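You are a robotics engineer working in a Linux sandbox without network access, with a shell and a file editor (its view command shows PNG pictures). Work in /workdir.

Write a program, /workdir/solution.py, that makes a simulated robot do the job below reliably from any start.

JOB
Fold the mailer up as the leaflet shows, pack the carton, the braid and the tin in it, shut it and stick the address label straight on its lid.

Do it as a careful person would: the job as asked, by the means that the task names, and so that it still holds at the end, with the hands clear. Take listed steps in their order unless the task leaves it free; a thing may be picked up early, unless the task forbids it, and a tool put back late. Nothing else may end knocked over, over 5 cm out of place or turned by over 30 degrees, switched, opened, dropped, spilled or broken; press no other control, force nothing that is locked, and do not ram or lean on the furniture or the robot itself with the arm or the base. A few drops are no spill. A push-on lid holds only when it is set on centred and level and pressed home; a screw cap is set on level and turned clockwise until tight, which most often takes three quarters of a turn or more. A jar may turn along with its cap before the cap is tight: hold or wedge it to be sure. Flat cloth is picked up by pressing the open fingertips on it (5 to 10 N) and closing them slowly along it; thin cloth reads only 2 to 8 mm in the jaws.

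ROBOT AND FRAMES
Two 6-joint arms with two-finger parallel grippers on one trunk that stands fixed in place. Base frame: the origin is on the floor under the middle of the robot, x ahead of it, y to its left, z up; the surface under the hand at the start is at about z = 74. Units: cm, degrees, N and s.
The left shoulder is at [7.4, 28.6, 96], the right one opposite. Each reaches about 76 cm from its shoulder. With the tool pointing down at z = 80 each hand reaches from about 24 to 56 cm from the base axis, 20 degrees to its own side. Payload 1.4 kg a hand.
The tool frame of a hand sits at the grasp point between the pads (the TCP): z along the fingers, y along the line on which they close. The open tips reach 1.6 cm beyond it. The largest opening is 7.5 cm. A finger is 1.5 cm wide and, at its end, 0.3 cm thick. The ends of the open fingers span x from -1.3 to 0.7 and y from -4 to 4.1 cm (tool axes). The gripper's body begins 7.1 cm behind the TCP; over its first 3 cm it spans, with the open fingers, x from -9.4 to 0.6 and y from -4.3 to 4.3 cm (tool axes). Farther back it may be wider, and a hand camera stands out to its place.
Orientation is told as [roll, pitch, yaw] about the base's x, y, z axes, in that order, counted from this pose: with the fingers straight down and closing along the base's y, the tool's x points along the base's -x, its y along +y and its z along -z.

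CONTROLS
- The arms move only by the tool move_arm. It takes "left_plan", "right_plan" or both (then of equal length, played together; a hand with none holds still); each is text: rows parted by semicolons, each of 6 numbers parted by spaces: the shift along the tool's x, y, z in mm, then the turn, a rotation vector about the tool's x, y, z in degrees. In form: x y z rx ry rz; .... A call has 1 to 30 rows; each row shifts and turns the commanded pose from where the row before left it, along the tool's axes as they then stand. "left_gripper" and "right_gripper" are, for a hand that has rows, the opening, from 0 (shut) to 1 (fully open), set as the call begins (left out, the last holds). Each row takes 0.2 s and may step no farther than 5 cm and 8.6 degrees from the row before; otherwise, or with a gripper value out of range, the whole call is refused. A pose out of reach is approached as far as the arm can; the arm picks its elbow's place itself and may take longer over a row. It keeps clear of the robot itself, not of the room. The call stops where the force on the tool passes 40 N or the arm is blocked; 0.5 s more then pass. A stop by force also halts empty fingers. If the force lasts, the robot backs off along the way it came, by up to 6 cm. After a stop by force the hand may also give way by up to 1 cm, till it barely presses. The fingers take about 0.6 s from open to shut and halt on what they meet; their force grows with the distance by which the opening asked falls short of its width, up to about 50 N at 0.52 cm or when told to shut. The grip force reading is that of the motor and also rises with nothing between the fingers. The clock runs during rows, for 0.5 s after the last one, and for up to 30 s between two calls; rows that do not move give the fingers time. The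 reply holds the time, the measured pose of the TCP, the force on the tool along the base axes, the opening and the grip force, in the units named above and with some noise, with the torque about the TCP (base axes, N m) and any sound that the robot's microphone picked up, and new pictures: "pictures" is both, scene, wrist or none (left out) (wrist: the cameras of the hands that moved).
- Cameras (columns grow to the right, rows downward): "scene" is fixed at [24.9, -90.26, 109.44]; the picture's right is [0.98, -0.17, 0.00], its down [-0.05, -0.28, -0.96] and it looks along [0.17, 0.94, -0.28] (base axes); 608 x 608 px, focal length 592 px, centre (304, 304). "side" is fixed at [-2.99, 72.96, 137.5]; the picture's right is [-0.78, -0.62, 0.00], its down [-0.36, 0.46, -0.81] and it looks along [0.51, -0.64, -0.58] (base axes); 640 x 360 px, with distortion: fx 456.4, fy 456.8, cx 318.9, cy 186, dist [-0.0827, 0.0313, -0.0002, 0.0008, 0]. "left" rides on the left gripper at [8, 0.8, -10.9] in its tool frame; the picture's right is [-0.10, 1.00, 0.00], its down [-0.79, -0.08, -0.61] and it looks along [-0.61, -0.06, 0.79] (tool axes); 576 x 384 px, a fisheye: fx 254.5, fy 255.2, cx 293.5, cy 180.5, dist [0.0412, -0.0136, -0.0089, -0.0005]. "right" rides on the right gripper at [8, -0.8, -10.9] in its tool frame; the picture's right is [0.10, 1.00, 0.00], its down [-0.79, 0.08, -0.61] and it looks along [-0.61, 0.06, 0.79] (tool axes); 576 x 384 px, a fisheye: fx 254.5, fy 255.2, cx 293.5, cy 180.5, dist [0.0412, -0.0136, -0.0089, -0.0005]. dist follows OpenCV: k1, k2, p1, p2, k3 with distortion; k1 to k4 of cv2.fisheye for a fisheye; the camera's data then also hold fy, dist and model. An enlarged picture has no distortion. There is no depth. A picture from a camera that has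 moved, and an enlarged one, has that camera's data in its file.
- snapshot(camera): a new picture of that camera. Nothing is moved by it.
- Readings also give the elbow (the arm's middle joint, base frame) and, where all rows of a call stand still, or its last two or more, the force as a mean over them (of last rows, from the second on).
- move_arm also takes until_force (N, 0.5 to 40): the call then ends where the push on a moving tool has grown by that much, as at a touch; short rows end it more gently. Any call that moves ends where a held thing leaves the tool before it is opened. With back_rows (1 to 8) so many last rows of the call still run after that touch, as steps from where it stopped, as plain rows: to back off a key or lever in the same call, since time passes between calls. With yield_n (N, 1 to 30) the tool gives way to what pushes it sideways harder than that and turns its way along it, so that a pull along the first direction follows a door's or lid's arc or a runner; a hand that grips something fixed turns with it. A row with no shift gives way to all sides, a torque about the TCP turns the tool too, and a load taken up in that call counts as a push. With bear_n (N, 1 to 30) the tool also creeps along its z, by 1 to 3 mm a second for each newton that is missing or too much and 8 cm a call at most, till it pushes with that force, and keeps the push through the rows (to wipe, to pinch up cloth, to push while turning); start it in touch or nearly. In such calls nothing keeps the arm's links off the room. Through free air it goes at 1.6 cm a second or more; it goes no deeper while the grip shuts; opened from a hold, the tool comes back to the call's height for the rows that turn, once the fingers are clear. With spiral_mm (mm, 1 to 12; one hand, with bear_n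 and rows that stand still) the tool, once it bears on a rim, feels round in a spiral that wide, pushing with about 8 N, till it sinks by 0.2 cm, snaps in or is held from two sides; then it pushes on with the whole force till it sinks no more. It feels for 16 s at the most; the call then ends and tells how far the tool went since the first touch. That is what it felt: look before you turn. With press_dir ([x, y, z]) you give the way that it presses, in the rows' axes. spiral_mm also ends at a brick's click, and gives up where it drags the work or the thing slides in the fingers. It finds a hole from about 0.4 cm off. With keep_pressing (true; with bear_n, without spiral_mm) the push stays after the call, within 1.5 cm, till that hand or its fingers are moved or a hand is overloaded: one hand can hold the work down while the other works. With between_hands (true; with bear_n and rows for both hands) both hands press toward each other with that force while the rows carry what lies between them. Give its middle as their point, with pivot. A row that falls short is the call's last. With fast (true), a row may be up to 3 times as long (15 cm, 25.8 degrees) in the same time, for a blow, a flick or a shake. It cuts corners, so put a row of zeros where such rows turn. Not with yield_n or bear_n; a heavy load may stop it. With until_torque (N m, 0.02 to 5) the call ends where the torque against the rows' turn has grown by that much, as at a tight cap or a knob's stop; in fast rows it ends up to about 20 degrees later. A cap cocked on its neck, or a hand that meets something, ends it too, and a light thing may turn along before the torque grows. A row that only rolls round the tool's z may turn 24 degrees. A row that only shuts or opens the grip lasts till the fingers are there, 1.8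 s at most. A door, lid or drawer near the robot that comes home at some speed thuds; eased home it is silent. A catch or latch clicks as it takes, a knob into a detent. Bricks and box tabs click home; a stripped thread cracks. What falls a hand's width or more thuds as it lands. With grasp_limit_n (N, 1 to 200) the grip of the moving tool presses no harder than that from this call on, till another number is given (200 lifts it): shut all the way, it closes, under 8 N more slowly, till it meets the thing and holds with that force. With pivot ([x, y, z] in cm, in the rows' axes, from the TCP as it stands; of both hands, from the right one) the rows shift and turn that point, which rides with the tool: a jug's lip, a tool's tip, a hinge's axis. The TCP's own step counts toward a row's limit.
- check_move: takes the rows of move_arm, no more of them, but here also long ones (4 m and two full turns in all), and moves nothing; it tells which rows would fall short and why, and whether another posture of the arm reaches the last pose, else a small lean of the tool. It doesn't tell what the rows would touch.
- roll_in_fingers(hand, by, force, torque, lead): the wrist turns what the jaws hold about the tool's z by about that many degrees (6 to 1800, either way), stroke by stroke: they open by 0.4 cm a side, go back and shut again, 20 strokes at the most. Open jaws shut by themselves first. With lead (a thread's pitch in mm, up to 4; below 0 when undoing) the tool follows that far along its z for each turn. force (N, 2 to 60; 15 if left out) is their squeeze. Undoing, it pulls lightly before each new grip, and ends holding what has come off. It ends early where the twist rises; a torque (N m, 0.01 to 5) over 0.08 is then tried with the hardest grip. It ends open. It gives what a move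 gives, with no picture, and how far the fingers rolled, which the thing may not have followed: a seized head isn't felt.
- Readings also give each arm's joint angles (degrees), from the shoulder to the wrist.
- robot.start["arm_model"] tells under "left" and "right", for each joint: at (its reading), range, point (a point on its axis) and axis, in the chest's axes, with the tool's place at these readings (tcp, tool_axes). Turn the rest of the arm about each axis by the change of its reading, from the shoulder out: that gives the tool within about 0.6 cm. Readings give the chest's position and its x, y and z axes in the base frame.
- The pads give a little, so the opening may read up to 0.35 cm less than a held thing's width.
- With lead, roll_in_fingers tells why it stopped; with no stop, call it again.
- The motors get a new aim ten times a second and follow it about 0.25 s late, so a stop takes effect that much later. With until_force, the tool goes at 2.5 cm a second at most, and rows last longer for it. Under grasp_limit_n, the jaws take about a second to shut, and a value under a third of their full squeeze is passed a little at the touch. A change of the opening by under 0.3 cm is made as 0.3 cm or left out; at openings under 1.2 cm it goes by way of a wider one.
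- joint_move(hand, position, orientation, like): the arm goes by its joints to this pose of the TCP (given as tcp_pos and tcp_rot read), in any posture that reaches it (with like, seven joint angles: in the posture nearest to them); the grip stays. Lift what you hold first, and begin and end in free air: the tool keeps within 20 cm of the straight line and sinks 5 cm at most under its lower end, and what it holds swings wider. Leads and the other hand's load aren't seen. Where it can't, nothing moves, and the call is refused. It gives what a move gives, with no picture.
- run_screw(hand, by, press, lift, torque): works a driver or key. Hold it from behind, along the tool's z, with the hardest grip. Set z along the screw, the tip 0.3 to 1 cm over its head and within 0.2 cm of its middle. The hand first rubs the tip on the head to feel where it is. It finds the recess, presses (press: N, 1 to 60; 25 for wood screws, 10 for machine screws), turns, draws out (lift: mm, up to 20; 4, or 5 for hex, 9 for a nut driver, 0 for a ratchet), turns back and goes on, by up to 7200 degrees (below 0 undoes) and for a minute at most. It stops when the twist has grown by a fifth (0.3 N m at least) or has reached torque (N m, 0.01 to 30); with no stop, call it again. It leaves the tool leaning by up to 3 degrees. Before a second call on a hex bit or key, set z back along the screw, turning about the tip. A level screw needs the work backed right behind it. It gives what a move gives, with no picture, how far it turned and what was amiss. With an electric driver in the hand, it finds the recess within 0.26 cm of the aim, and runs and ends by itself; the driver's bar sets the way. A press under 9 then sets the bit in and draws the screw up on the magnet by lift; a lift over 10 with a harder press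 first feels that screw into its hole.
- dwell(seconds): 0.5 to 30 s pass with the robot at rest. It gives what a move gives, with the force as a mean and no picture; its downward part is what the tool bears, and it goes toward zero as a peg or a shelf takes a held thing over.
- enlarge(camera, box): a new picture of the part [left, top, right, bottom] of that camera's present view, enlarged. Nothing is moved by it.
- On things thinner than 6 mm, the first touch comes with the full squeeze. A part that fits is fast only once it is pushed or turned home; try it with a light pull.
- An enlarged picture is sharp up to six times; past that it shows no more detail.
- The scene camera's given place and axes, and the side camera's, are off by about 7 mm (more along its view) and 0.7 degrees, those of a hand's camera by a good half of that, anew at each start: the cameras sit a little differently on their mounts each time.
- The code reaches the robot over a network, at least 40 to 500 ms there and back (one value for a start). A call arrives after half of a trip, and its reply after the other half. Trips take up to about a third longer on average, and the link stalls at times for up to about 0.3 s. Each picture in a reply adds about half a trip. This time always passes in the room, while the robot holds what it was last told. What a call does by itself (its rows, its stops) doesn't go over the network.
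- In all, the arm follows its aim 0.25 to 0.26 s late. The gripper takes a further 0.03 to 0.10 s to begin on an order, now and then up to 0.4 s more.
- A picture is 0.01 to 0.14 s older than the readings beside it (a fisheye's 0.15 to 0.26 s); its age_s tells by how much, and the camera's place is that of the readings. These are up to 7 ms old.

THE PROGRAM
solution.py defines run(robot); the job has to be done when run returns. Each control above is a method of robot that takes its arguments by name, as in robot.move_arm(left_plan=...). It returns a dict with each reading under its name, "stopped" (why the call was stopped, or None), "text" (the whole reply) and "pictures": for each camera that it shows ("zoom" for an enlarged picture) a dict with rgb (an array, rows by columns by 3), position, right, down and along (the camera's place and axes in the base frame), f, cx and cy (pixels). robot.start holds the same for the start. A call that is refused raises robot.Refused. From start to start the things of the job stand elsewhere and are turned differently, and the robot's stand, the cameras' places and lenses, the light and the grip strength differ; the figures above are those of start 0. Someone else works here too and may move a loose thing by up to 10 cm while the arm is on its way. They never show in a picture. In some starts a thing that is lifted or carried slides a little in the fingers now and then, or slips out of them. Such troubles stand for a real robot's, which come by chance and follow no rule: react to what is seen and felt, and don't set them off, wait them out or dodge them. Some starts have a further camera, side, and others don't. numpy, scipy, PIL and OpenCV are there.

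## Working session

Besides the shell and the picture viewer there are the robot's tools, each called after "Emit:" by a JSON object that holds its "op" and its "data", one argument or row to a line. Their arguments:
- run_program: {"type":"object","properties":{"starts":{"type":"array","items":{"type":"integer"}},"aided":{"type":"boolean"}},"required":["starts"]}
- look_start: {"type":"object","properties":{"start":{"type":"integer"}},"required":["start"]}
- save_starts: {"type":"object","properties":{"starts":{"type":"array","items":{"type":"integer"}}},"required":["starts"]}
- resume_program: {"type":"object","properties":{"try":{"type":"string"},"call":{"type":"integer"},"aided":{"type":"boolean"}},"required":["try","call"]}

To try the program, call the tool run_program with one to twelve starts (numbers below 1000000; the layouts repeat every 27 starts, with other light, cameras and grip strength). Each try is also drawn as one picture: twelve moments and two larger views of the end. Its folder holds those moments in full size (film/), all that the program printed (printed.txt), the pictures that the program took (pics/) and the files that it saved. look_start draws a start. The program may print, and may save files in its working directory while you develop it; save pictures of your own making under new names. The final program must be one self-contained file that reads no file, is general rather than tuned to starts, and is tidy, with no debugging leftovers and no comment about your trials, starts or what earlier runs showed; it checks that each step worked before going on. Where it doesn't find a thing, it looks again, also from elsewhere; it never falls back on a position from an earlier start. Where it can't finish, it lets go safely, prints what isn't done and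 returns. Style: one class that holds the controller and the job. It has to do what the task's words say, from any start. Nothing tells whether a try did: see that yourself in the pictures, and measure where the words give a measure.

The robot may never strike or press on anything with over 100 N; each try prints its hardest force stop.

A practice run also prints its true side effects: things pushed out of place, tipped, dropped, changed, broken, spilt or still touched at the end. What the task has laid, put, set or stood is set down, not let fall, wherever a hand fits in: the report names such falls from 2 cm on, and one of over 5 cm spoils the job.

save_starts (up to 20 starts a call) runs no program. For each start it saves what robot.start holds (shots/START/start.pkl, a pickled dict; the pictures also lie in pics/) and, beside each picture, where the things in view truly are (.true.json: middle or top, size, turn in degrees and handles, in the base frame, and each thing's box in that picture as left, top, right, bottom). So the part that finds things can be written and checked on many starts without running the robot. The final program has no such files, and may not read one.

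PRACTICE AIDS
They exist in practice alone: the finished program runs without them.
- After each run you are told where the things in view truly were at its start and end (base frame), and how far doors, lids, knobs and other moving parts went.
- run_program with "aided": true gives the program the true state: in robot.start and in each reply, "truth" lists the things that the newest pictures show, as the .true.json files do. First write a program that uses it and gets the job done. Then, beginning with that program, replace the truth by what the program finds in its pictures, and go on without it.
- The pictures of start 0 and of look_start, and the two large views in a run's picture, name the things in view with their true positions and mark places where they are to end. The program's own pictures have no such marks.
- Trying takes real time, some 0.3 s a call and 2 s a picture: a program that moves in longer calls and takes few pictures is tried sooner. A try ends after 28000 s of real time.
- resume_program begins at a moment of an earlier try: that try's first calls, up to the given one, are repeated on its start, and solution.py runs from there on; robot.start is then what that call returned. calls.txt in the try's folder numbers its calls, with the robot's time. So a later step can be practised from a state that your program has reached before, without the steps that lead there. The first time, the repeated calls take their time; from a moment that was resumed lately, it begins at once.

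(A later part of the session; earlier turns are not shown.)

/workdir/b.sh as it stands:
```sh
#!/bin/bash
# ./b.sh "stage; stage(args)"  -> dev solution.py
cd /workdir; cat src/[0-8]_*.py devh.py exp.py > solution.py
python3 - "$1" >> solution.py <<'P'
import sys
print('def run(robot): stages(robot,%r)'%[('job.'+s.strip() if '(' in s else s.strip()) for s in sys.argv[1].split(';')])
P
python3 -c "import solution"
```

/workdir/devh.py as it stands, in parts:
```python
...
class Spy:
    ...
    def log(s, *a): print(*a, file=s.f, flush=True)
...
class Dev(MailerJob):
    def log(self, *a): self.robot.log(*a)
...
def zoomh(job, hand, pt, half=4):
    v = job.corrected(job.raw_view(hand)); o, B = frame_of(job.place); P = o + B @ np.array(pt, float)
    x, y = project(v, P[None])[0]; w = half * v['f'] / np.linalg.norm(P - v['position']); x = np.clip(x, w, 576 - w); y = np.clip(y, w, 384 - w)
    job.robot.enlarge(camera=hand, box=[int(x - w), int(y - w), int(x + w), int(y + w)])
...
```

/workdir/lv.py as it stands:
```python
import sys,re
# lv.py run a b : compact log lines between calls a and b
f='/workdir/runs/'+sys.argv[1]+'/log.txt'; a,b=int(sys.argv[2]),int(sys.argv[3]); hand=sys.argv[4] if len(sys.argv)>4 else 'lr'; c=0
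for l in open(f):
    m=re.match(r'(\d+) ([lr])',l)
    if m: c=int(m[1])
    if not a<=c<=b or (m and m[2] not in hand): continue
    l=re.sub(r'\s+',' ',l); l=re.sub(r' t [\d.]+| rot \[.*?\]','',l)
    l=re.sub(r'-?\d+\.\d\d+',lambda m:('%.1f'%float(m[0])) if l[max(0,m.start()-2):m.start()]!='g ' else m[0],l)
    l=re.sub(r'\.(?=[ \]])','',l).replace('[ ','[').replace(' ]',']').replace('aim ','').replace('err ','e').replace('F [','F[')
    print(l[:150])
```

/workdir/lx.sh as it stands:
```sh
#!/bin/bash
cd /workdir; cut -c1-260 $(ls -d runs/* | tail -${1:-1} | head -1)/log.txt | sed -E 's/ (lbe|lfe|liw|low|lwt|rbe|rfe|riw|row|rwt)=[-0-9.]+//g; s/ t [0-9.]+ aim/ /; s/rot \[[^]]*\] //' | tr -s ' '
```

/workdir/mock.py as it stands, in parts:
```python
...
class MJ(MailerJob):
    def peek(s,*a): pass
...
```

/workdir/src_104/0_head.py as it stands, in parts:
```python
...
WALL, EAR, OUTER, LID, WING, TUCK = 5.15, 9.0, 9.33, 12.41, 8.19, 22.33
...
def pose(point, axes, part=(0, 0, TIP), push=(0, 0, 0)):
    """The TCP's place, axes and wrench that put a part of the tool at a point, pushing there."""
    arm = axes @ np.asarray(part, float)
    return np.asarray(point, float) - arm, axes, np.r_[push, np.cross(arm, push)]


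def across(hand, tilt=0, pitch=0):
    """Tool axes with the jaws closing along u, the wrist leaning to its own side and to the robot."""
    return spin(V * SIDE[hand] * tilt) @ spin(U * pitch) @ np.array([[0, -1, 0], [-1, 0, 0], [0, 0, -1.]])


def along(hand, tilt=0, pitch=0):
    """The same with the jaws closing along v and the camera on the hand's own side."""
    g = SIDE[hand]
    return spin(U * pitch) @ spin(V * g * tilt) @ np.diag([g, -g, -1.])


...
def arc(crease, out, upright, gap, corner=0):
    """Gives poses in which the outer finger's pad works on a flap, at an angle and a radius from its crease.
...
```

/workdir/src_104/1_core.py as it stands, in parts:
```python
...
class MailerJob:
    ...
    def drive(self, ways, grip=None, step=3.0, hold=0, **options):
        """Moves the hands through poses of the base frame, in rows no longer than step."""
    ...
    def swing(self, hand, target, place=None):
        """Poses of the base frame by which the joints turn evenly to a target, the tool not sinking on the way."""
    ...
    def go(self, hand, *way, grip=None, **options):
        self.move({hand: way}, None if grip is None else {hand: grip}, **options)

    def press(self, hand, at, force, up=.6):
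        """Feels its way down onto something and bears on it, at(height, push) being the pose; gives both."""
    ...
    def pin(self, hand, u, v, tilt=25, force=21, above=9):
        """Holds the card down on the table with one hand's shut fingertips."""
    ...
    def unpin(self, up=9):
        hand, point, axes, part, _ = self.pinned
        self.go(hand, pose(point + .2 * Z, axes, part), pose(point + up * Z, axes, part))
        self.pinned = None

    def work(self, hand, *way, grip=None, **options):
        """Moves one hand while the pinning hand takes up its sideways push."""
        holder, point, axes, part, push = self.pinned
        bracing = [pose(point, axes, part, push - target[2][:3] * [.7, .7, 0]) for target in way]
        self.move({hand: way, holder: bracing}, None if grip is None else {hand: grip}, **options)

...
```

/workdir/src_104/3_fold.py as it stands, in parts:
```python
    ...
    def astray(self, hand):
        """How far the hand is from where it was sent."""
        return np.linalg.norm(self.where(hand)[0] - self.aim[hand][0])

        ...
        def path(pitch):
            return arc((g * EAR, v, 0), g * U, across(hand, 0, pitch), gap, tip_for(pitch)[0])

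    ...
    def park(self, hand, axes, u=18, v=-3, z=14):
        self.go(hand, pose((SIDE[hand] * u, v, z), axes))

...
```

```bash
cd /workdir; python3 lv.py 104_start1032 65 90 | cut -c1-200; grep '== cal' runs/104_start1032/log.txt | tail -1
```

```text
66 r [18 -3 14] e[-0.1 0.1 -0.2] F[-0 4 -1] g 0.0 35.7 
67 r [18 -9 14] e[-0.1 -0.2 -0.1] F[-2 3 -0] g 0.0 35.6 
68 l [1.5 -0 1.3] e[-0.1 0.1 0.4] F[-0 -0 2] g 0.0 43.7 
69 l [1.5 -0 -0.1] e[0.1 -0.0 0.5] F[-3 -5 4] g 0.0 42.7 
70 l [1.5 -0 -0.1] e[-0.1 -0.2 -0.0] F[-4 3 22] g 0.0 43.1 
== press l 21 up -0.4 felt 22 in 2 
71 r [2.4 -10.7 9.7] e[0.3 -0.1 0.1] F[2 -1 1] g 4.45 0.0 
72 r [2.4 -10.7 1.9] e[0.3 -0.2 0.1] F[-0 -0 2] g 4.45 0.1 
73 r [2.4 -10.7 0.7] e[0.6 -0.3 -0.2] F[5 -1 29] g 4.43 0.2 
74 r [2.4 -10.2 0.7] e[0.4 0.2 0.3] F[7 -19 20] g 4.58 7.4 
74 l [1.5 -0 -0.1] e[-0.1 -1.4 -0.5] F[-5 12 24] g 0.0 43.0 
75 r [2.4 -8.5 5.3] e[0.3 4.5 1.2] F[1 -1 -1] g 4.45 0.1 
75 l [1.5 -0 -0.1] e[-0.0 -1.4 -0.4] F[-5 10 25] g 0.0 42.7 
76 r [2.4 -11.2 3.1] e[-0.1 0.1 0.2] F[0 -1 3] g 4.45 0.1 
76 l [1.5 -0 -0.1] e[0.1 -0.6 0.0] F[-4 -1 22] g 0.0 43.0 
77 r [2.4 -10.7 1.9] e[0.1 0.1 0.1] F[4 -2 2] g 4.45 0.0 
78 r [2.4 -10.7 0.7] e[0.5 -0.2 -0.1] F[7 -1 31] g 4.43 0.1 
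79 r [2.4 -10.2 0.7] e[0.3 0.3 0.5] F[5 -20 22] g 4.58 6.7 
79 l [1.5 -0 -0.1] e[0.0 -1.4 -0.4] F[-7 11 24] g 0.0 42.6 
80 r [2.4 -8.5 5.3] e[0.6 4.8 1.2] F[0 -1 -3] g 4.45 0.1 
80 l [1.5 -0 -0.1] e[0.1 -1.8 -0.2] F[-5 9 24] g 0.0 42.7 
81 r [2.4 -11.2 3.1] e[-0.1 -0.1 -0.0] F[1 -0 3] g 4.45 0.0 
81 l [1.5 -0 -0.1] e[0.2 -1.1 0.0] F[-1 -1 19] g 0.0 43.0 
82 r [2.4 -10.7 1.9] e[-0.0 0.2 -0.0] F[3 -3 1] g 4.45 0.0 
83 r [2.4 -10.7 0.7] e[-0.9 -0.0 0.3] F[1 -2 20] g 4.45 0.1 
84 r [2.4 -10.2 0.7] e[0.5 5.1 1.5] F[2 -2 1] g 4.45 0.0 
84 l [1.5 -0 -0.1] e[0.1 -2.1 -0.2] F[-4 11 24] g 0.0 43.0 
85 r [2.4 -8.5 5.3] e[0.5 4.8 1.2] F[0 -0 -1] g 4.45 0.0 
85 l [1.5 -0 -0.1] e[0.1 -2.1 -0.2] F[-3 9 24] g 0.0 43.0 
86 r [2.4 -11.2 3.1] e[0.1 -0.0 0.2] F[1 1 2] g 4.45 0.0 
86 l [1.5 -0 -0.1] e[0.1 -1.3 0.0] F[-0 -3 21] g 0.0 42.9 
87 l [1.5 -0 2.9] e[0.0 0.2 -0.1] F[-0 -0 -3] g 0.0 43.4 
88 l [-4 2.5 1.3] e[0.1 0.1 0.2] F[-1 -2 2] g 0.0 43.0 
89 l [-4 2.5 -0.1] e[0.1 0.1 0.3] F[-1 -4 5] g 0.0 43.2 
90 l [-4 2.5 -0.0] e[0.0 -0.1 -0.1] F[-2 0 24] g 0.0 43.1 
== press l 21 up -0.3 felt 24 in 2 
== cal 8 0.95 [ 0.39 -0.3  -0.12 -2.51  2.    3.94 -0.32 -0.08  0.53  0.1  -0.02  0.17  0.03  0.17  0.51  0.44 -0.68 -0.13  0.34] [ 0.4  -0.32 -0.27 -1.96  2.22 -2.08  0.43  0.14 -0.1  -0.4   0.39 -0.03  0.05  0.17  0.44  0.36 -0.52  0.64  0.32] [ 38.53   4.59 -93.07]
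```

```bash
cd /workdir; cat > bs.py <<'P'
"""bite statistics from dev logs"""
import sys,re,glob,numpy as np
def rows(f):
    out=[]
    for l in open(f):
        m=re.match(r'(\d+) ([lr]) t \S+ aim \[(.*?)\] err \[(.*?)\] rot \[(.*?)\] F \[(.*?)\] g (\S+) (\S+) (.*)',l)
        if m: out.append((int(m[1]),m[2],*[np.array(m[k].split(),float) for k in (3,4,5,6)],float(m[7]),m[9]))
    return out
f1=lambda a:'['+' '.join('%.1f'%x for x in a)+']'; f0=lambda a:'['+' '.join('%.0f'%x for x in a)+']'
if __name__=='__main__':
  for d in sorted(sum([glob.glob(f'runs/{p}*') for p in sys.argv[1:]],[])):
    try: R=rows(d+'/log.txt')
    except: continue
    n=0
    for i,r in enumerate(R):
        if r[1]=='r' and abs(r[2][0]-2.4)<.1 and abs(r[2][1]+10.7)<.1 and abs(r[2][2]-.7)<.1 and i+3<len(R):
            n+=1
            if n>3: continue
            a,b,c=R[i+1],R[i+2],R[i+3]
            print(d[5:8],d[14:],r[0],'down',f1(r[3]),f0(r[5]),'| in',f1(a[3]),f0(a[5]),'pin',f1(b[3]),'| up',f1(c[3]),'OK' if np.linalg.norm(c[3])<2.2 else 'miss')
P
python3 bs.py 098 101 104
```

```text
098 621 87 down [0.2 -0.4 -0.1] [4 -1 26] | in [0.5 0.4 0.2] [5 -18 21] pin [-0.3 -1.2 -0.5] | up [0.5 -0.1 -0.4] OK
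098 623 81 down [0.4 -0.0 -0.2] [5 -1 26] | in [0.4 0.5 0.1] [1 -18 12] pin [-0.0 -1.1 -0.4] | up [0.3 -0.0 -0.6] OK
098 625 80 down [0.1 -0.0 0.1] [4 -2 27] | in [0.4 0.6 0.2] [4 -18 20] pin [-0.2 -0.8 -0.4] | up [0.5 0.1 -0.3] OK
098 635 95 down [0.3 0.0 -0.2] [4 -5 25] | in [0.5 0.5 -0.0] [5 -23 16] pin [-0.3 -0.7 -0.8] | up [0.5 0.4 -0.1] OK
101 1003 80 down [0.3 -0.1 -0.1] [6 -0 28] | in [0.5 0.5 0.2] [8 -17 20] pin [-0.3 -1.1 -0.6] | up [0.5 0.1 -0.3] OK
101 1004 73 down [0.2 -0.3 -0.0] [4 -1 27] | in [0.2 0.3 0.3] [4 -16 21] pin [-0.2 -1.2 -0.6] | up [0.3 -0.1 -0.1] OK
101 1005 74 down [0.3 -0.2 -0.1] [4 -1 28] | in [0.3 0.3 0.3] [4 -18 17] pin [-0.0 -1.2 -0.5] | up [0.3 -0.1 -0.3] OK
101 1009 73 down [0.4 0.0 -0.3] [4 -4 20] | in [0.6 0.6 -0.1] [6 -22 16] pin [-0.0 -0.9 -0.3] | up [0.6 0.2 -0.5] OK
101 1017 81 down [0.4 -0.2 -0.2] [6 -1 28] | in [0.2 0.4 0.3] [3 -20 14] pin [-0.1 -1.0 -0.5] | up [0.2 -0.0 -0.2] OK
101 1024 80 down [0.3 -0.2 -0.2] [5 -2 27] | in [0.4 0.5 0.2] [3 -20 15] pin [-0.1 -1.1 -0.5] | up [0.8 4.5 0.5] miss
101 1024 85 down [0.5 -0.2 -0.3] [6 0 30] | in [0.5 0.5 0.3] [6 -19 26] pin [-0.0 -1.4 -0.4] | up [0.9 4.8 0.6] miss
101 1024 90 down [0.3 -0.2 -0.2] [5 -0 29] | in [0.3 0.5 0.3] [4 -14 23] pin [0.1 -1.9 -0.3] | up [0.8 4.8 0.6] miss
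104 1030 80 down [0.3 -0.3 -0.1] [6 -2 28] | in [0.6 0.3 0.2] [8 -18 25] pin [-0.3 -1.2 -0.6] | up [0.6 -0.1 -0.4] OK
104 1032 73 down [0.6 -0.3 -0.2] [5 -1 29] | in [0.4 0.2 0.3] [7 -19 20] pin [-0.1 -1.4 -0.5] | up [0.3 4.5 1.2] miss
104 1032 78 down [0.5 -0.2 -0.1] [7 -1 31] | in [0.3 0.3 0.5] [5 -20 22] pin [0.0 -1.4 -0.4] | up [0.6 4.8 1.2] miss
104 1032 83 down [-0.9 -0.0 0.3] [1 -2 20] | in [0.5 5.1 1.5] [2 -2 1] pin [0.1 -2.1 -0.2] | up [0.5 4.8 1.2] miss
104 1034 80 down [-0.1 -0.1 0.5] [-2 3 4] | in [-0.3 -0.3 -0.5] [-1 0 -2] pin [0.2 -0.2 -0.2] | up [0.1 -0.2 0.2] OK
104 1034 91 down [0.2 -0.1 0.5] [1 1 4] | in [-0.2 -0.3 -0.6] [-1 -1 -1] pin [0.2 -0.3 -0.4] | up [0.1 -0.1 0.2] OK
104 1034 102 down [0.3 -0.2 -0.0] [6 -1 36] | in [0.1 -0.4 0.4] [1 -1 5] pin [0.6 -0.1 0.2] | up [-0.4 -0.6 -0.7] OK
104 1035 73 down [0.1 -0.2 -0.1] [5 -2 28] | in [0.1 0.3 0.2] [8 -20 28] pin [-0.1 -1.2 -0.5] | up [0.2 -0.1 -0.2] OK
104 1036 73 down [0.4 -0.2 -0.4] [4 -5 24] | in [0.6 0.6 -0.1] [4 -20 7] pin [-0.1 -1.1 -0.5] | up [0.7 0.3 -0.5] OK
104 1037 80 down [0.5 -0.2 -0.2] [7 -1 34] | in [0.3 0.4 0.3] [7 -19 27] pin [-0.2 -1.0 -0.4] | up [0.4 0.0 -0.2] OK
104 1038 73 down [0.2 -0.3 -0.1] [5 -0 28] | in [0.3 0.3 0.2] [4 -18 10] pin [-0.1 -1.1 -0.5] | up [0.4 -0.1 -0.2] OK
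104 1039 87 down [0.3 -0.3 -0.1] [6 0 28] | in [0.0 0.1 0.4] [4 -19 22] pin [-0.1 -1.4 -0.4] | up [0.1 -0.2 -0.1] OK
104 1040 102 down [0.5 -0.0 -0.3] [1 -4 19] | in [0.6 0.6 -0.1] [2 -20 7] pin [-0.3 -1.1 -0.5] | up [0.8 0.5 -0.1] OK
104 1041 80 down [0.2 -0.2 -0.1] [4 -2 29] | in [0.4 0.5 0.3] [7 -19 20] pin [-0.2 -0.9 -0.5] | up [0.5 0.2 -0.1] OK
```

```bash
cd /workdir; python3 lv.py 104_start1032 60 65 | grep -E ' T |loc' | tail -3; echo; python3 lv.py 104_start1032 91 245 | grep -E ' T |loc|goal|cal|agree' | awk '!s[$0]++' | cut -c1-110 | head -40; python3 bs.py 104_start1032 | tail -3; python3 - <<'P'
import sys; sys.path.insert(0,'/workdir')
from bs import *
for d in ('104_start1032','101_start1024'):
    R=rows('runs/'+d+'/log.txt')
    for i,r in enumerate(R):
        if r[1]=='r' and abs(r[2][0]-2.4)<.1 and abs(r[2][1]+10.7)<.1 and abs(r[2][2]-.7)<.1:
            a,b,c=R[i+1],R[i+2],R[i+3]
            print(d[5:8],d[14:],r[0],'down',f1(r[3]),f0(r[5]),'| in',f1(a[3]),f0(a[5]),'pin',f1(b[3]),'| up',f1(c[3]),'OK' if np.linalg.norm(c[3])<2.2 else 'miss')
P
```

```text
 T 64 lbe=92.5 rbe=92.2 [[39.2, 4.9, 74.2], -90.0, 0] 
== loc 0 [39.3 4.9 -89.9] {'left back ear': 91} 
== loc 0 [39.3 4.9 -89.9] {'left back ear': 91} 

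 T 93 lbe=92.4 rbe=92.2 [[38.3, 4.5, 74.1], -90.0, 0] 
 T 96 lbe=92.4 rbe=92.2 [[38.3, 4.5, 74.1], -90.0, 0] 
 T 97 lbe=92.4 rbe=92.2 [[38.3, 4.5, 74.1], -90.0, 0] 
== loc 0 [38.4 4.3 -89.9] {'front': 6} 
== agree 0.9 
 T 128 lbe=92.3 rbe=92.1 [[37.9, 2.9, 74.1], -89.0, 0] 
 T 131 lbe=92.3 rbe=92.1 [[37.8, 2.8, 74.2], -89.0, 0] 
 T 132 lbe=92.3 rbe=92.1 [[37.8, 2.8, 74.2], -89.0, 0] 
== loc 0 [38.0 2.8 -88.9] {'front': 6} 
 T 164 lbe=89.6 rbe=91.9 [[35.7, 1.7, 74.1], -93.0, 0] 
 T 167 lbe=88.7 rbe=91.9 [[35.7, 1.7, 74.2], -93.0, 0] 
 T 168 lbe=88.7 rbe=91.9 [[35.7, 1.7, 74.2], -93.0, 0] 
== loc 0 [35.9 1.7 -92.7] {'front': 7} 
== goal [39 4 -90] [0] 
 T 175 lbe=92.6 rbe=72.3 [[38.7, 3.3, 74.2], -96.0, 0] 
 T 176 lbe=92.6 rbe=72.3 [[38.7, 3.3, 74.2], -96.0, 0] 
== cal 2 1.4 [0.3 -0.3 -0.2 -2.5 2.0 3.8 -0.3 -0.1 0.5 0.1 -0.0 0.2 0.0 0.2 0.5 0.4 -0.7 -0.2 0.3] [0.4 -0.2 -
 T 182 rbe=72.2 [[38.2, 3.5, 74.2], -94.0, 0] 
 T 183 rbe=72.2 [[38.2, 3.5, 74.2], -94.0, 0] 
== cal 2 0.8 [0.3 -0.2 -0.2 -2.5 2.0 3.8 -0.3 -0.1 0.5 0.1 -0.0 0.2 0.0 0.2 0.5 0.5 -0.7 -0.1 0.3] [0.4 -0.3 -
 T 189 lbe=92.5 rbe=72.2 [[37.9, 4.1, 74.2], -95.0, 0] 
 T 190 lbe=92.5 rbe=72.2 [[37.9, 4.1, 74.2], -95.0, 0] 
== cal 2 0.7 [0.3 -0.2 -0.2 -2.5 2.0 3.9 -0.3 -0.1 0.5 0.1 -0.0 0.1 0.0 0.2 0.5 0.5 -0.7 -0.1 0.3] [0.4 -0.3 -
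 T 196 lbe=92.7 [[40.5, 3.6, 74.2], -79.0, 0] 
 T 197 lbe=92.7 [[40.5, 3.6, 74.2], -79.0, 0] 
== cal 2 0.7 [0.3 -0.2 -0.2 -2.5 2.0 3.9 -0.3 -0.1 0.5 0.1 -0.0 0.1 0.0 0.2 0.5 0.5 -0.7 -0.1 0.3] [0.4 -0.3 -
 T 203 lbe=92.5 rbe=72.5 [[38.5, 4.5, 74.2], -93.0, 0] 
 T 204 lbe=92.5 rbe=72.5 [[38.5, 4.5, 74.2], -93.0, 0] 
== cal 2 0.9 [0.3 -0.2 -0.3 -2.5 2.0 3.9 -0.3 -0.1 0.5 0.1 -0.1 0.2 0.0 0.2 0.5 0.5 -0.7 -0.1 0.3] [0.4 -0.3 -
 T 206 lbe=92.5 rbe=72.5 [[38.5, 4.5, 74.2], -93.0, 0] 
 T 207 lbe=92.5 rbe=72.5 [[38.5, 4.5, 74.2], -93.0, 0] 
 T 209 lbe=92.5 [[38.5, 4.5, 74.2], -93.0, 0] 
 T 210 lbe=92.5 [[38.5, 4.5, 74.2], -93.0, 0] 
 T 212 lbe=92.5 rbe=72.5 [[38.5, 4.5, 74.2], -93.0, 0] 
 T 213 lbe=92.5 rbe=72.5 [[38.5, 4.5, 74.2], -93.0, 0] 
 T 215 lbe=92.5 rbe=72.5 [[38.5, 4.5, 74.2], -93.0, 0] 
 T 216 lbe=92.5 rbe=72.5 [[38.5, 4.5, 74.2], -93.0, 0] 
== cal 8 0.9 [0.4 -0.3 -0.1 -2.5 2 3.9 -0.3 -0.1 0.5 0.1 -0.0 0.2 0.0 0.2 0.5 0.4 -0.7 -0.1 0.3] [0.4 -0.3 -0.
 T 234 fw=151.5 lbe=92.5 lfe=-45.9 rbe=72.5 rfe=-45.9 [[38.3, 4.4, 74.1], -93.0, 0] 
 T 237 fw=90.6 lbe=92.5 lfe=-24.6 rbe=72.5 rfe=-24.6 [[38.3, 4.4, 74.1], -93.0, 0] 
104 1032 73 down [0.6 -0.3 -0.2] [5 -1 29] | in [0.4 0.2 0.3] [7 -19 20] pin [-0.1 -1.4 -0.5] | up [0.3 4.5 1.2] miss
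104 1032 78 down [0.5 -0.2 -0.1] [7 -1 31] | in [0.3 0.3 0.5] [5 -20 22] pin [0.0 -1.4 -0.4] | up [0.6 4.8 1.2] miss
104 1032 83 down [-0.9 -0.0 0.3] [1 -2 20] | in [0.5 5.1 1.5] [2 -2 1] pin [0.1 -2.1 -0.2] | up [0.5 4.8 1.2] miss
tar  73 down [0.6 -0.3 -0.2] [5 -1 29] | in [0.4 0.2 0.3] [7 -19 20] pin [-0.1 -1.4 -0.5] | up [0.3 4.5 1.2] miss
tar  78 down [0.5 -0.2 -0.1] [7 -1 31] | in [0.3 0.3 0.5] [5 -20 22] pin [0.0 -1.4 -0.4] | up [0.6 4.8 1.2] miss
tar  83 down [-0.9 -0.0 0.3] [1 -2 20] | in [0.5 5.1 1.5] [2 -2 1] pin [0.1 -2.1 -0.2] | up [0.5 4.8 1.2] miss
tar  106 down [0.4 -0.4 -0.2] [6 -0 31] | in [0.2 0.1 0.3] [5 -20 18] pin [-0.1 -1.2 -0.6] | up [0.4 4.5 1.0] miss
tar  111 down [0.7 -0.2 -0.1] [8 -2 37] | in [-0.9 6.0 3.1] [-0 -1 -1] pin [-0.3 -5.0 0.2] | up [-0.6 5.8 3.1] miss
tar  116 down [-0.3 0.5 0.6] [1 -1 9] | in [-0.9 6.2 3.2] [-4 2 -3] pin [-0.3 -5.1 0.2] | up [-0.7 5.5 3.1] miss
tar  142 down [-0.4 0.5 0.6] [1 -1 10] | in [-1.0 6.1 3.1] [-1 0 -3] pin [0.8 -4.4 1.1] | up [-0.8 5.7 3.2] miss
tar  147 down [-0.3 0.2 0.6] [0 0 11] | in [-1.0 6.0 3.3] [-0 -0 -3] pin [0.7 -4.6 1.1] | up [-0.7 5.6 3.1] miss
tar  152 down [-0.2 0.4 0.6] [1 -1 11] | in [-1.2 6.1 3.4] [-2 2 -2] pin [0.7 -4.3 1.1] | up [-0.8 5.8 3.2] miss
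tar  224 down [0.1 0.0 0.1] [5 0 24] | in [0.2 0.5 0.2] [0 -16 17] pin [-0.1 -1.0 -0.5] | up [0.2 0.1 -0.3] OK
tar  80 down [0.3 -0.2 -0.2] [5 -2 27] | in [0.4 0.5 0.2] [3 -20 15] pin [-0.1 -1.1 -0.5] | up [0.8 4.5 0.5] miss
tar  85 down [0.5 -0.2 -0.3] [6 0 30] | in [0.5 0.5 0.3] [6 -19 26] pin [-0.0 -1.4 -0.4] | up [0.9 4.8 0.6] miss
tar  90 down [0.3 -0.2 -0.2] [5 -0 29] | in [0.3 0.5 0.3] [4 -14 23] pin [0.1 -1.9 -0.3] | up [0.8 4.8 0.6] miss
tar  112 down [0.2 -0.2 -0.2] [5 -1 27] | in [0.3 0.5 0.2] [-0 -16 18] pin [-0.1 -0.9 -0.5] | up [0.7 4.5 0.4] miss
tar  117 down [0.4 -0.2 -0.2] [7 -0 32] | in [0.1 1.0 0.5] [1 -12 17] pin [0.1 -1.3 -0.3] | up [0.8 4.8 0.6] miss
tar  122 down [0.2 -0.2 -0.2] [6 -2 29] | in [0.3 0.5 0.3] [8 -19 25] pin [0.2 -1.9 -0.4] | up [0.8 4.8 0.6] miss
tar  144 down [0.3 -0.1 -0.2] [9 -2 33] | in [0.3 0.5 0.3] [8 -17 29] pin [-0.1 -1.0 -0.5] | up [0.7 4.7 0.6] miss
tar  149 down [0.4 -0.2 -0.2] [8 -0 34] | in [0.3 0.5 0.4] [9 -20 28] pin [0.2 -1.8 -0.2] | up [0.8 4.8 0.4] miss
tar  154 down [0.4 -0.1 -0.2] [8 -3 34] | in [0.3 0.6 0.3] [6 -17 30] pin [0.2 -2.0 -0.1] | up [0.8 4.8 0.5] miss
tar  196 down [0.3 -0.1 -0.3] [5 0 28] | in [0.4 0.5 0.2] [5 -17 20] pin [-0.1 -1.0 -0.5] | up [1.0 4.3 0.3] miss
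tar  201 down [0.4 -0.2 -0.3] [4 -0 28] | in [0.5 0.5 0.1] [6 -18 23] pin [0.1 -1.4 -0.3] | up [0.4 0.0 -0.6] OK
```

```bash
cd /workdir; cat > exp.py <<'P'
def xsetup(self):
    self.drive({'right': self.swing('right', pose((18, -3, 14), across('right', 10)))})
    self.park('right', along('right'), v=-9)
def xfine(self):
    edge, gap, force, hand = LID - WALL, 4.5, 15, 'right'
    at = arc((3, -WALL, 0), -V, along('right', 30), gap, .7)
    self.xsetup(); self.pin('left', 1.5, 0, 30)
    self.go(hand, at(0, edge + .45, 8, up=9), grip=gap)
    self.go(hand, at(0, edge + .45, 8, up=1.2))
    for up in (.6,.3,0): self.go(hand, at(0, edge + .45, 8, up=up), step=.3)
    self.go(hand, at(0, edge + .45, 8, down=12), step=.3); self.zoomh('right', (3,-12.4,0), 3)
    self.work(hand, at(0, edge, 8, inward=force, down=9), step=.3, hold=1); self.zoomh('right', (3,-12.4,0), 3)
    for d in (5,1):
        self.work(hand, at(0, edge, 8, inward=force, down=d)); self.peek('right')
    self.zoomh('right', (3,-12.4,0), 3)
    for a in (3,6,10,15,20,30):
        self.work(hand, at(a, edge, 8, inward=force, onward=3)); self.peek('right')
Dev.xsetup, Dev.xfine = xsetup, xfine
P
./b.sh "look_around; square_up; crease_back_ear('right'); crease_back_ear('left'); xfine"
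```

```text
(no output)
```

Emit:
{"op": "resume_program", "data": {
  "try": "104_start1032",
  "call": 65,
  "aided": true
}}

```text
start 1032: the program ran to its end; ended at 145 s after 35 calls; force stops 0; side effects: parcel is still touched; parcel front is still touched; picture: runs/105_start1032/film.png
truly, at the start (base frame, cm): mailer middle [37.8, 10.0, 74.1], turned -97.0 degrees; carton middle [36.6, -29.6, 75.2], turned -86.0 degrees; mailer inside top [38.2, 9.9, 74.3], turned -97.0 degrees; braid middle [44.8, -29.5, 75.2], turned -93.0 degrees; tin middle [53.1, -29.4, 75.2], turned -81.0 degrees; address label middle [45.1, 37.5, 81.5], turned -62.0 degrees; mailer right inner wall middle [35.3, -10.7, 74.1], turned to 0.0 degrees (shut 90.0, open 0.0); mailer right wall top middle [35.7, -6.9, 74.1], turned to 0.0 degrees (shut 90.0, open 0.0); order tray middle [44.8, -29.5, 74.6], turned -89.0 degrees; mailer front wall middle [29.1, 11.1, 74.1], turned to -0.0 degrees (shut 90.0, open 0.0); mailer right outer wall middle [36.2, -2.9, 74.1], turned to -0.0 degrees (shut 90.0, open 0.0); mailer left front ear middle [30.6, 22.2, 74.1], turned to -0.0 degrees (shut 90.0, open 0.0); mailer right front ear middle [27.8, -0.1, 74.1], turned to -0.0 degrees (shut 90.0, open 0.0); mailer left outer wall middle [39.4, 22.9, 74.1], turned to -0.0 degrees (shut 90.0, open 0.0); mailer right back ear middle [45.0, -2.3, 74.1], turned to 0.0 degrees (shut 90.0, open 0.0); mailer back wall middle [46.6, 8.9, 74.1], turned to -0.0 degrees (shut 90.0, open 0.0)
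truly, at the end (base frame, cm): mailer middle [38.8, 4.7, 74.1], turned -90.0 degrees; carton middle [36.6, -29.6, 75.2], turned -86.0 degrees; mailer inside top [39.2, 4.7, 74.3], turned -90.0 degrees; braid middle [44.8, -29.5, 75.2], turned -93.0 degrees; tin middle [53.1, -29.4, 75.2], turned -81.0 degrees; address label middle [45.1, 37.5, 81.5], turned -62.0 degrees; mailer front wall middle [30.4, 4.7, 75.8], turned to 26.3 degrees (shut 90.0, open 0.0); mailer right front ear middle [30.6, -6.6, 75.7], turned to 0.0 degrees (shut 90.0, open 0.0); mailer back wall middle [47.7, 4.7, 74.1], turned to 0.0 degrees (shut 90.0, open 0.0); mailer right back ear middle [47.5, -4.2, 76.4], turned to 92.2 degrees (shut 90.0, open 0.0); mailer left back ear middle [47.5, 13.6, 76.4], turned to 92.5 degrees (shut 90.0, open 0.0); mailer right outer wall middle [38.9, -8.3, 74.2], turned to 0.0 degrees (shut 90.0, open 0.0); mailer left outer wall middle [38.8, 17.7, 74.2], turned to 0.0 degrees (shut 90.0, open 0.0); mailer left front ear middle [30.5, 16.0, 75.7], turned to 0.0 degrees (shut 90.0, open 0.0); mailer right wall top middle [38.9, -12.3, 74.2], turned to 0.2 degrees (shut 90.0, open 0.0); mailer left wall top middle [38.8, 21.7, 74.2], turned to -0.0 degrees (shut 90.0, open 0.0)
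truly, parts that move: mailer right inner wall turns from 90 (shut) to 0 (open) degrees: 0 at the start, 0 to 0.1 on the way, 0.1 at the end; mailer right wall top turns from 90 (shut) to 0 (open) degrees: 0 at the start, 0 to 0.2 on the way, 0.2 at the end; mailer front wall turns from 90 (shut) to 0 (open) degrees: -0 at the start, -0 to 26.3 on the way, 26.3 at the end; mailer right outer wall turns from 90 (shut) to 0 (open) degrees: -0 at the start, -0 to -0 on the way, 0 at the end; mailer left front ear turns from 90 (shut) to 0 (open) degrees: -0 at the start, -0 to -0 on the way, 0 at the end; mailer right front ear turns from 90 (shut) to 0 (open) degrees: -0 at the start, -0 to -0 on the way, 0 at the end; mailer left outer wall turns from 90 (shut) to 0 (open) degrees: -0 at the start, -0 to -0 on the way, 0 at the end; mailer right back ear turns from 90 (shut) to 0 (open) degrees: 0 at the start, 0 to 172 on the way, 92.2 at the end
```

```bash
cd /workdir; cp final_104.py solution.py; d=$(ls -d runs/* | tail -1); echo $d; sed -E 's/ +/ /g; s/ t [0-9.]+//; s/lbe=\S+ //; s/rbe=\S+ //' $d/log.txt | cut -c1-140 | tail -42; ls $d/pics | grep zoom
```

```text
runs/105_start1032
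69 l aim [ 1.5 -0. -0.15] err [-0.02 -0.02 0.44] rot [-0.1 -0.2 -0. ] F [-3. -5. 4.] g 0.0 43.2 
70 l aim [ 1.5 -0. -0.05] err [-0.1 -0.26 -0.03] rot [-0.4 -0.3 -0. ] F [-5. 2. 24.] g 0.0 42.3 
== press l 21 up -0.35 felt 24 in 2
71 r aim [ 2.39 -10.68 9.66] err [0.3 0.04 0.11] rot [ 0.2 -0.1 0.1] F [-2. 2. 0.] g 4.45 0.1 
72 r aim [ 2.39 -10.68 1.86] err [ 0.29 -0.14 0.08] rot [0.3 0.2 0.1] F [-0. 0. 3.] g 4.45 0.0 
73 r aim [ 2.39 -10.68 1.26] err [ 0.32 -0.08 0.07] rot [ 0.2 -0. 0. ] F [ 2. -1. 2.] g 4.45 0.1 
74 r aim [ 2.39 -10.68 0.96] err [ 0.24 -0.07 0.07] rot [ 0.2 -0.1 0. ] F [ 5. -4. 7.] g 4.45 0.0 
75 r aim [ 2.39 -10.68 0.66] err [ 0.18 -0.16 0.29] rot [ 0. -0.1 0.1] F [ 6. -4. 16.] g 4.45 0.0 
76 r aim [ 2.39 -10.68 0.66] err [ 0.58 -0.37 -0.26] rot [-0.5 -0.5 -0.1] F [ 6. -1. 32.] g 4.43 0.0 
 T 77 [[39.2, 4.9, 74.1], -90.0, 0]
 T 78 [[39.2, 4.9, 74.1], -90.0, 0]
79 r aim [ 2.39 -10.23 0.66] err [0.43 0.19 0.24] rot [-1. -1. -1.2] F [ 4. -16. 23.] g 4.58 6.7 
79 l aim [ 1.5 -0. -0.05] err [-0.06 -1.36 -0.46] rot [-2.6 -0.8 -0.2] F [-5. 13. 24.] g 0.0 42.8 
 T 80 [[38.8, 4.7, 74.1], -90.0, 0]
 T 81 [[38.8, 4.7, 74.1], -90.0, 0]
82 r aim [ 2.39 -10.23 0.66] err [0.33 0.2 0.29] rot [-1. -0.8 -1.2] F [ 10. -19. 19.] g 4.58 6.7 
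82 l aim [ 1.5 -0. -0.05] err [-0.06 -1.37 -0.47] rot [-2.6 -0.8 -0.2] F [-6. 13. 24.] g 0.0 42.9 
 T 83 [[38.8, 4.7, 74.1], -90.0, 0]
84 r aim [ 2.39 -10.23 0.66] err [0.28 0.26 0.4 ] rot [-1. -0.7 -1.3] F [ 5. -16. 7.] g 4.58 7.2 
84 l aim [ 1.5 -0. -0.05] err [-0.06 -1.38 -0.46] rot [-2.6 -0.9 -0.3] F [-5. 12. 24.] g 0.0 42.4 
 T 85 [[38.8, 4.7, 74.1], -90.0, 0]
 T 86 [[38.8, 4.7, 74.1], -90.0, 0]
 T 87 [[38.8, 4.7, 74.1], -90.0, 0]
88 r aim [ 2.39 -10.22 1.04] err [0.21 0.35 0.33] rot [-0.8 -0.7 -1.3] F [ 1. -17. -4.] g 4.6 8.5 
88 l aim [ 1.5 -0. -0.05] err [-0.08 -1.38 -0.49] rot [-2.7 -0.9 -0.2] F [-5. 10. 24.] g 0.0 43.5 
 T 89 fw=1.2 [[38.8, 4.7, 74.1], -90.0, 0]
90 r aim [ 2.39 -10.19 1.42] err [0.22 0.29 0.32] rot [-0.6 -0.8 -1.3] F [ 1. -12. -5.] g 4.58 7.1 
90 l aim [ 1.5 -0. -0.05] err [-0.08 -1.38 -0.49] rot [-2.7 -0.9 -0.2] F [-5. 10. 24.] g 0.0 42.8 
 T 91 fw=4.0 [[38.8, 4.7, 74.1], -90.0, 0]
92 r aim [ 2.39 -10.12 1.92] err [0.25 0.3 0.22] rot [-0.7 -0.9 -1.4] F [ -1. -14. -3.] g 4.6 7.6 
92 l aim [ 1.5 -0. -0.05] err [-0.05 -1.37 -0.44] rot [-2.7 -0.8 -0.3] F [-7. 9. 23.] g 0.0 43.1 
 T 93 fw=7.6 [[38.8, 4.7, 74.1], -90.0, 0]
94 r aim [ 2.39 -9.98 2.54] err [0.31 0.24 0.22] rot [-0.6 -0.9 -1.5] F [ 0. -16. -1.] g 4.6 8.3 
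94 l aim [ 1.5 -0. -0.05] err [-0.05 -1.37 -0.45] rot [-2.8 -0.8 -0.3] F [-5. 11. 23.] g 0.0 42.3 
 T 95 fw=12.8 [[38.8, 4.7, 74.1], -90.0, 0]
96 r aim [ 2.39 -9.79 3.14] err [0.34 0.17 0.01] rot [-0.5 -0.7 -1.5] F [ 0. -17. -2.] g 4.6 7.8 
96 l aim [ 1.5 -0. -0.05] err [-0.05 -1.37 -0.45] rot [-2.8 -0.8 -0.3] F [-6. 12. 25.] g 0.0 42.9 
 T 97 fw=16.2 [[38.8, 4.7, 74.1], -90.0, 0]
98 r aim [ 2.39 -9.26 4.29] err [ 0.43 0.02 -0.05] rot [-0.9 -0.6 -1.6] F [ 2. -16. 1.] g 4.58 6.6 
98 l aim [ 1.5 -0. -0.05] err [-0.07 -1.33 -0.45] rot [-2.8 -0.8 -0.2] F [-5. 7. 24.] g 0.0 42.9 
 T 99 fw=26.2 [[38.8, 4.7, 74.1], -90.0, 0]
== end at call 100 real 48
098_zoom.json
098_zoom.png
102_zoom.json
102_zoom.png
108_zoom.json
108_zoom.png
```

```bash
cd /workdir; cat > exp.py <<'P'
def xsetup(self):
    self.drive({'right': self.swing('right', pose((18, -3, 14), across('right', 10)))})
    self.park('right', along('right'), v=-9)
def xtruth(self):
    self.peek('left'); T=self.robot.truth; return np.r_[T['mailer']['centre'][:2],T['mailer']['yaw']], T['mailer front wall']['now']
def xtrials(self, variants):
    edge, gap, hand = LID - WALL, 4.5, 'right'
    at = arc((3, -WALL, 0), -V, along('right', 30), gap, .7)
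    self.xsetup(); t0=self.xtruth()[0]; p0=self.place.copy()
    for table, force, slow, out, tilt in variants:
        self.place = p0 + (self.xtruth()[0]-t0)*[1,1,0]
        self.pin('left', 1.5, 0, 30, above=2 if self.aim['left'][0][2]<80 else 9)
        self.go(hand, at(0, edge + out, tilt, up=3), grip=gap)
        self.go(hand, at(0, edge + out, tilt, up=1.2))
        if table:
            up, push = self.press(hand, lambda up, down: at(0, edge + out, tilt, up=up, down=down), table)
        else:
            up, push = 0, 12; self.go(hand, at(0, edge + out, tilt), at(0, edge + out, tilt, down=12), step=.3)
        f0=self.reply['right_force'][2]
        self.work(hand, at(0, edge, tilt, inward=force, down=push*.75, up=up), step=.3, hold=1)
        f1=self.reply['right_force'][2]
        if slow:
            self.work(hand, at(0, edge, tilt, inward=force, down=1, up=up), *[at(a, edge, tilt, inward=force, onward=3, up=up) for a in (3,12)], step=slow)
        else:
            self.work(hand, at(0, edge, tilt, inward=force, down=1, up=up), at(10, edge, tilt, inward=force, onward=3, up=up), at(12, edge, tilt, inward=force, onward=3, up=up))
        a=self.astray(hand); t,fw=self.xtruth()
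        self.log('## ', table, force, slow, out, tilt, 'up %.2f F %.0f %.0f astray %.1f fw %.1f'%(up,f0,f1,a,fw), t)
        self.work(hand, at(12, edge, tilt, inward=3, onward=3), at(10, edge + 1.2, tilt), at(0, edge + 1.2, tilt, up=3))
        self.unpin(2)
Dev.xsetup, Dev.xtrials, Dev.xtruth = xsetup, xtrials, xtruth
P
./b.sh "look_around; square_up; crease_back_ear('right'); crease_back_ear('left'); xtrials([(0,15,0,.45,8),(0,15,.3,.45,8),(20,15,0,.45,8),(20,15,.3,.45,8),(12,15,.3,.45,8),(20,15,.3,.45,14),(0,15,0,.45,8)])"
```

```text
(no output)
```

Emit:
{"op": "resume_program", "data": {
  "try": "104_start1032",
  "call": 65,
  "aided": true
}}

```text
start 1032: the program ran to its end; ended at 116 s after 4 calls; force stops 0; side effects: none; picture: runs/106_start1032/film.png
truly, at the start (base frame, cm): mailer middle [37.8, 10.0, 74.1], turned -97.0 degrees; carton middle [36.6, -29.6, 75.2], turned -86.0 degrees; mailer inside top [38.2, 9.9, 74.3], turned -97.0 degrees; braid middle [44.8, -29.5, 75.2], turned -93.0 degrees; tin middle [53.1, -29.4, 75.2], turned -81.0 degrees; address label middle [45.1, 37.5, 81.5], turned -62.0 degrees; mailer right inner wall middle [35.3, -10.7, 74.1], turned to 0.0 degrees (shut 90.0, open 0.0); mailer right wall top middle [35.7, -6.9, 74.1], turned to 0.0 degrees (shut 90.0, open 0.0); order tray middle [44.8, -29.5, 74.6], turned -89.0 degrees; mailer front wall middle [29.1, 11.1, 74.1], turned to -0.0 degrees (shut 90.0, open 0.0); mailer right outer wall middle [36.2, -2.9, 74.1], turned to -0.0 degrees (shut 90.0, open 0.0); mailer left front ear middle [30.6, 22.2, 74.1], turned to -0.0 degrees (shut 90.0, open 0.0); mailer right front ear middle [27.8, -0.1, 74.1], turned to -0.0 degrees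 (shut 90.0, open 0.0); mailer left outer wall middle [39.4, 22.9, 74.1], turned to -0.0 degrees (shut 90.0, open 0.0); mailer right back ear middle [45.0, -2.3, 74.1], turned to 0.0 degrees (shut 90.0, open 0.0); mailer back wall middle [46.6, 8.9, 74.1], turned to -0.0 degrees (shut 90.0, open 0.0)
truly, at the end (base frame, cm): mailer middle [39.2, 4.9, 74.2], turned -90.0 degrees; carton middle [36.6, -29.6, 75.2], turned -86.0 degrees; mailer inside top [39.6, 4.9, 74.3], turned -90.0 degrees; braid middle [44.8, -29.5, 75.2], turned -93.0 degrees; tin middle [53.1, -29.4, 75.2], turned -81.0 degrees; address label middle [45.1, 37.5, 81.5], turned -62.0 degrees; mailer left back ear middle [47.9, 13.8, 76.4], turned to 92.5 degrees (shut 90.0, open 0.0); mailer left outer wall middle [39.2, 17.9, 74.2], turned to 0.0 degrees (shut 90.0, open 0.0); mailer left lid wing middle [56.6, 15.8, 74.2], turned to 0.1 degrees (shut 90.0, open 0.0); mailer left wall top middle [39.2, 21.9, 74.2], turned to -0.0 degrees (shut 90.0, open 0.0); mailer back wall middle [48.0, 4.9, 74.2], turned to -0.0 degrees (shut 90.0, open 0.0); mailer left inner wall middle [39.2, 25.8, 74.2], turned to -0.0 degrees (shut 90.0, open 0.0); mailer right front ear middle [30.6, -6.4, 74.2], turned to 0.0 degrees (shut 90.0, open 0.0); mailer lid middle [56.7, 5.0, 74.2], turned to 0.0 degrees (shut 90.0, open 0.0); mailer right wall top middle [39.3, -12.1, 74.2], turned to 0.2 degrees (shut 90.0, open 0.0); mailer right inner wall middle [39.3, -16.0, 74.2], turned to 0.1 degrees (shut 90.0, open 0.0)
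truly, parts that move: mailer right inner wall turns from 90 (shut) to 0 (open) degrees: 0 at the start, 0 to 0.1 on the way, 0.1 at the end; mailer right wall top turns from 90 (shut) to 0 (open) degrees: 0 at the start, 0 to 0.2 on the way, 0.2 at the end; mailer front wall turns from 90 (shut) to 0 (open) degrees: -0 at the start, -0 to -0 on the way, -0 at the end; mailer right outer wall turns from 90 (shut) to 0 (open) degrees: -0 at the start, -0 to -0 on the way, 0 at the end; mailer left front ear turns from 90 (shut) to 0 (open) degrees: -0 at the start, -0 to -0 on the way, -0 at the end; mailer right front ear turns from 90 (shut) to 0 (open) degrees: -0 at the start, -0 to -0 on the way, 0 at the end; mailer left outer wall turns from 90 (shut) to 0 (open) degrees: -0 at the start, -0 to -0 on the way, 0 at the end; mailer right back ear turns from 90 (shut) to 0 (open) degrees: 0 at the start, 0 to 92.2 on the way, 92.2 at the end
```

```bash
cd /workdir; d=$(ls -d runs/* | tail -1); echo $d; grep -E '^##|ERR' $d/log.txt; grep -E '== (stand_front)' runs/101_start1024/log.txt
```

```text
runs/106_start1032
ERR KeyError('mailer front wall') xtrials:1990 xtruth:1986
== stand_front_wall from call 72 real 182
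```

```bash
cd /workdir; sed -i "s/self.peek('left'); T=self.robot.truth; return np.r_\[T\['mailer'\]\['centre'\]\[:2\],T\['mailer'\]\['yaw'\]\], T\['mailer front wall'\]\['now'\]/self.peek('right'); T=self.robot.truth; return np.r_[T['mailer']['centre'][:2],T['mailer']['yaw']], T.get('mailer front wall',{}).get('now',-1)/" exp.py; grep -c "get('now'" exp.py
./b.sh "look_around; square_up; crease_back_ear('right'); crease_back_ear('left'); xtrials([(0,15,0,.45,8),(0,15,.3,.45,8),(20,15,0,.45,8),(20,15,.3,.45,8),(12,15,.3,.45,8),(20,15,.3,.45,14),(0,15,0,.45,8)])"
```

```text
1
```

Emit:
{"op": "resume_program", "data": {
  "try": "104_start1032",
  "call": 65,
  "aided": true
}}

```text
start 1032: the program ran to its end; ended at 254 s after 100 calls; force stops 0; side effects: none; picture: runs/107_start1032/film.png
truly, at the start (base frame, cm): mailer middle [37.8, 10.0, 74.1], turned -97.0 degrees; carton middle [36.6, -29.6, 75.2], turned -86.0 degrees; mailer inside top [38.2, 9.9, 74.3], turned -97.0 degrees; braid middle [44.8, -29.5, 75.2], turned -93.0 degrees; tin middle [53.1, -29.4, 75.2], turned -81.0 degrees; address label middle [45.1, 37.5, 81.5], turned -62.0 degrees; mailer right inner wall middle [35.3, -10.7, 74.1], turned to 0.0 degrees (shut 90.0, open 0.0); mailer right wall top middle [35.7, -6.9, 74.1], turned to 0.0 degrees (shut 90.0, open 0.0); order tray middle [44.8, -29.5, 74.6], turned -89.0 degrees; mailer front wall middle [29.1, 11.1, 74.1], turned to -0.0 degrees (shut 90.0, open 0.0); mailer right outer wall middle [36.2, -2.9, 74.1], turned to -0.0 degrees (shut 90.0, open 0.0); mailer left front ear middle [30.6, 22.2, 74.1], turned to -0.0 degrees (shut 90.0, open 0.0); mailer right front ear middle [27.8, -0.1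, 74.1], turned to -0.0 degrees (shut 90.0, open 0.0); mailer left outer wall middle [39.4, 22.9, 74.1], turned to -0.0 degrees (shut 90.0, open 0.0); mailer right back ear middle [45.0, -2.3, 74.1], turned to 0.0 degrees (shut 90.0, open 0.0); mailer back wall middle [46.6, 8.9, 74.1], turned to -0.0 degrees (shut 90.0, open 0.0)
truly, at the end (base frame, cm): mailer middle [37.9, 4.1, 74.1], turned -89.0 degrees; carton middle [36.6, -29.6, 75.2], turned -86.0 degrees; mailer inside top [38.3, 4.1, 74.3], turned -89.0 degrees; braid middle [44.8, -29.5, 75.2], turned -93.0 degrees; tin middle [53.1, -29.4, 75.2], turned -81.0 degrees; address label middle [45.1, 37.5, 81.5], turned -62.0 degrees; mailer front wall middle [29.2, 4.0, 74.2], turned to 0.0 degrees (shut 90.0, open 0.0); mailer back wall middle [46.7, 4.2, 74.2], turned to 0.0 degrees (shut 90.0, open 0.0); mailer right front ear middle [29.4, -7.3, 74.2], turned to 0.0 degrees (shut 90.0, open 0.0); mailer right back ear middle [46.7, -4.7, 76.4], turned to 92.2 degrees (shut 90.0, open 0.0); mailer left back ear middle [46.5, 13.1, 76.4], turned to 92.4 degrees (shut 90.0, open 0.0); mailer right outer wall middle [38.0, -8.9, 74.2], turned to 0.0 degrees (shut 90.0, open 0.0); mailer left outer wall middle [37.8, 17.1, 74.2], turned to 0.0 degrees (shut 90.0, open 0.0); mailer left front ear middle [29.2, 15.3, 74.2], turned to 0.0 degrees (shut 90.0, open 0.0); mailer right wall top middle [38.1, -12.9, 74.2], turned to 0.2 degrees (shut 90.0, open 0.0); mailer lid middle [55.4, 4.3, 74.2], turned to -0.0 degrees (shut 90.0, open 0.0)
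truly, parts that move: mailer right inner wall turns from 90 (shut) to 0 (open) degrees: 0 at the start, 0 to 0.1 on the way, 0.1 at the end; mailer right wall top turns from 90 (shut) to 0 (open) degrees: 0 at the start, 0 to 0.2 on the way, 0.2 at the end; mailer front wall turns from 90 (shut) to 0 (open) degrees: -0 at the start, -0 to 13.8 on the way, 0 at the end; mailer right outer wall turns from 90 (shut) to 0 (open) degrees: -0 at the start, -0 to -0 on the way, 0 at the end; mailer left front ear turns from 90 (shut) to 0 (open) degrees: -0 at the start, -0 to -0 on the way, 0 at the end; mailer right front ear turns from 90 (shut) to 0 (open) degrees: -0 at the start, -0 to -0 on the way, 0 at the end; mailer left outer wall turns from 90 (shut) to 0 (open) degrees: -0 at the start, -0 to -0 on the way, 0 at the end; mailer right back ear turns from 90 (shut) to 0 (open) degrees: 0 at the start, 0 to 92.2 on the way, 92.2 at the end
```

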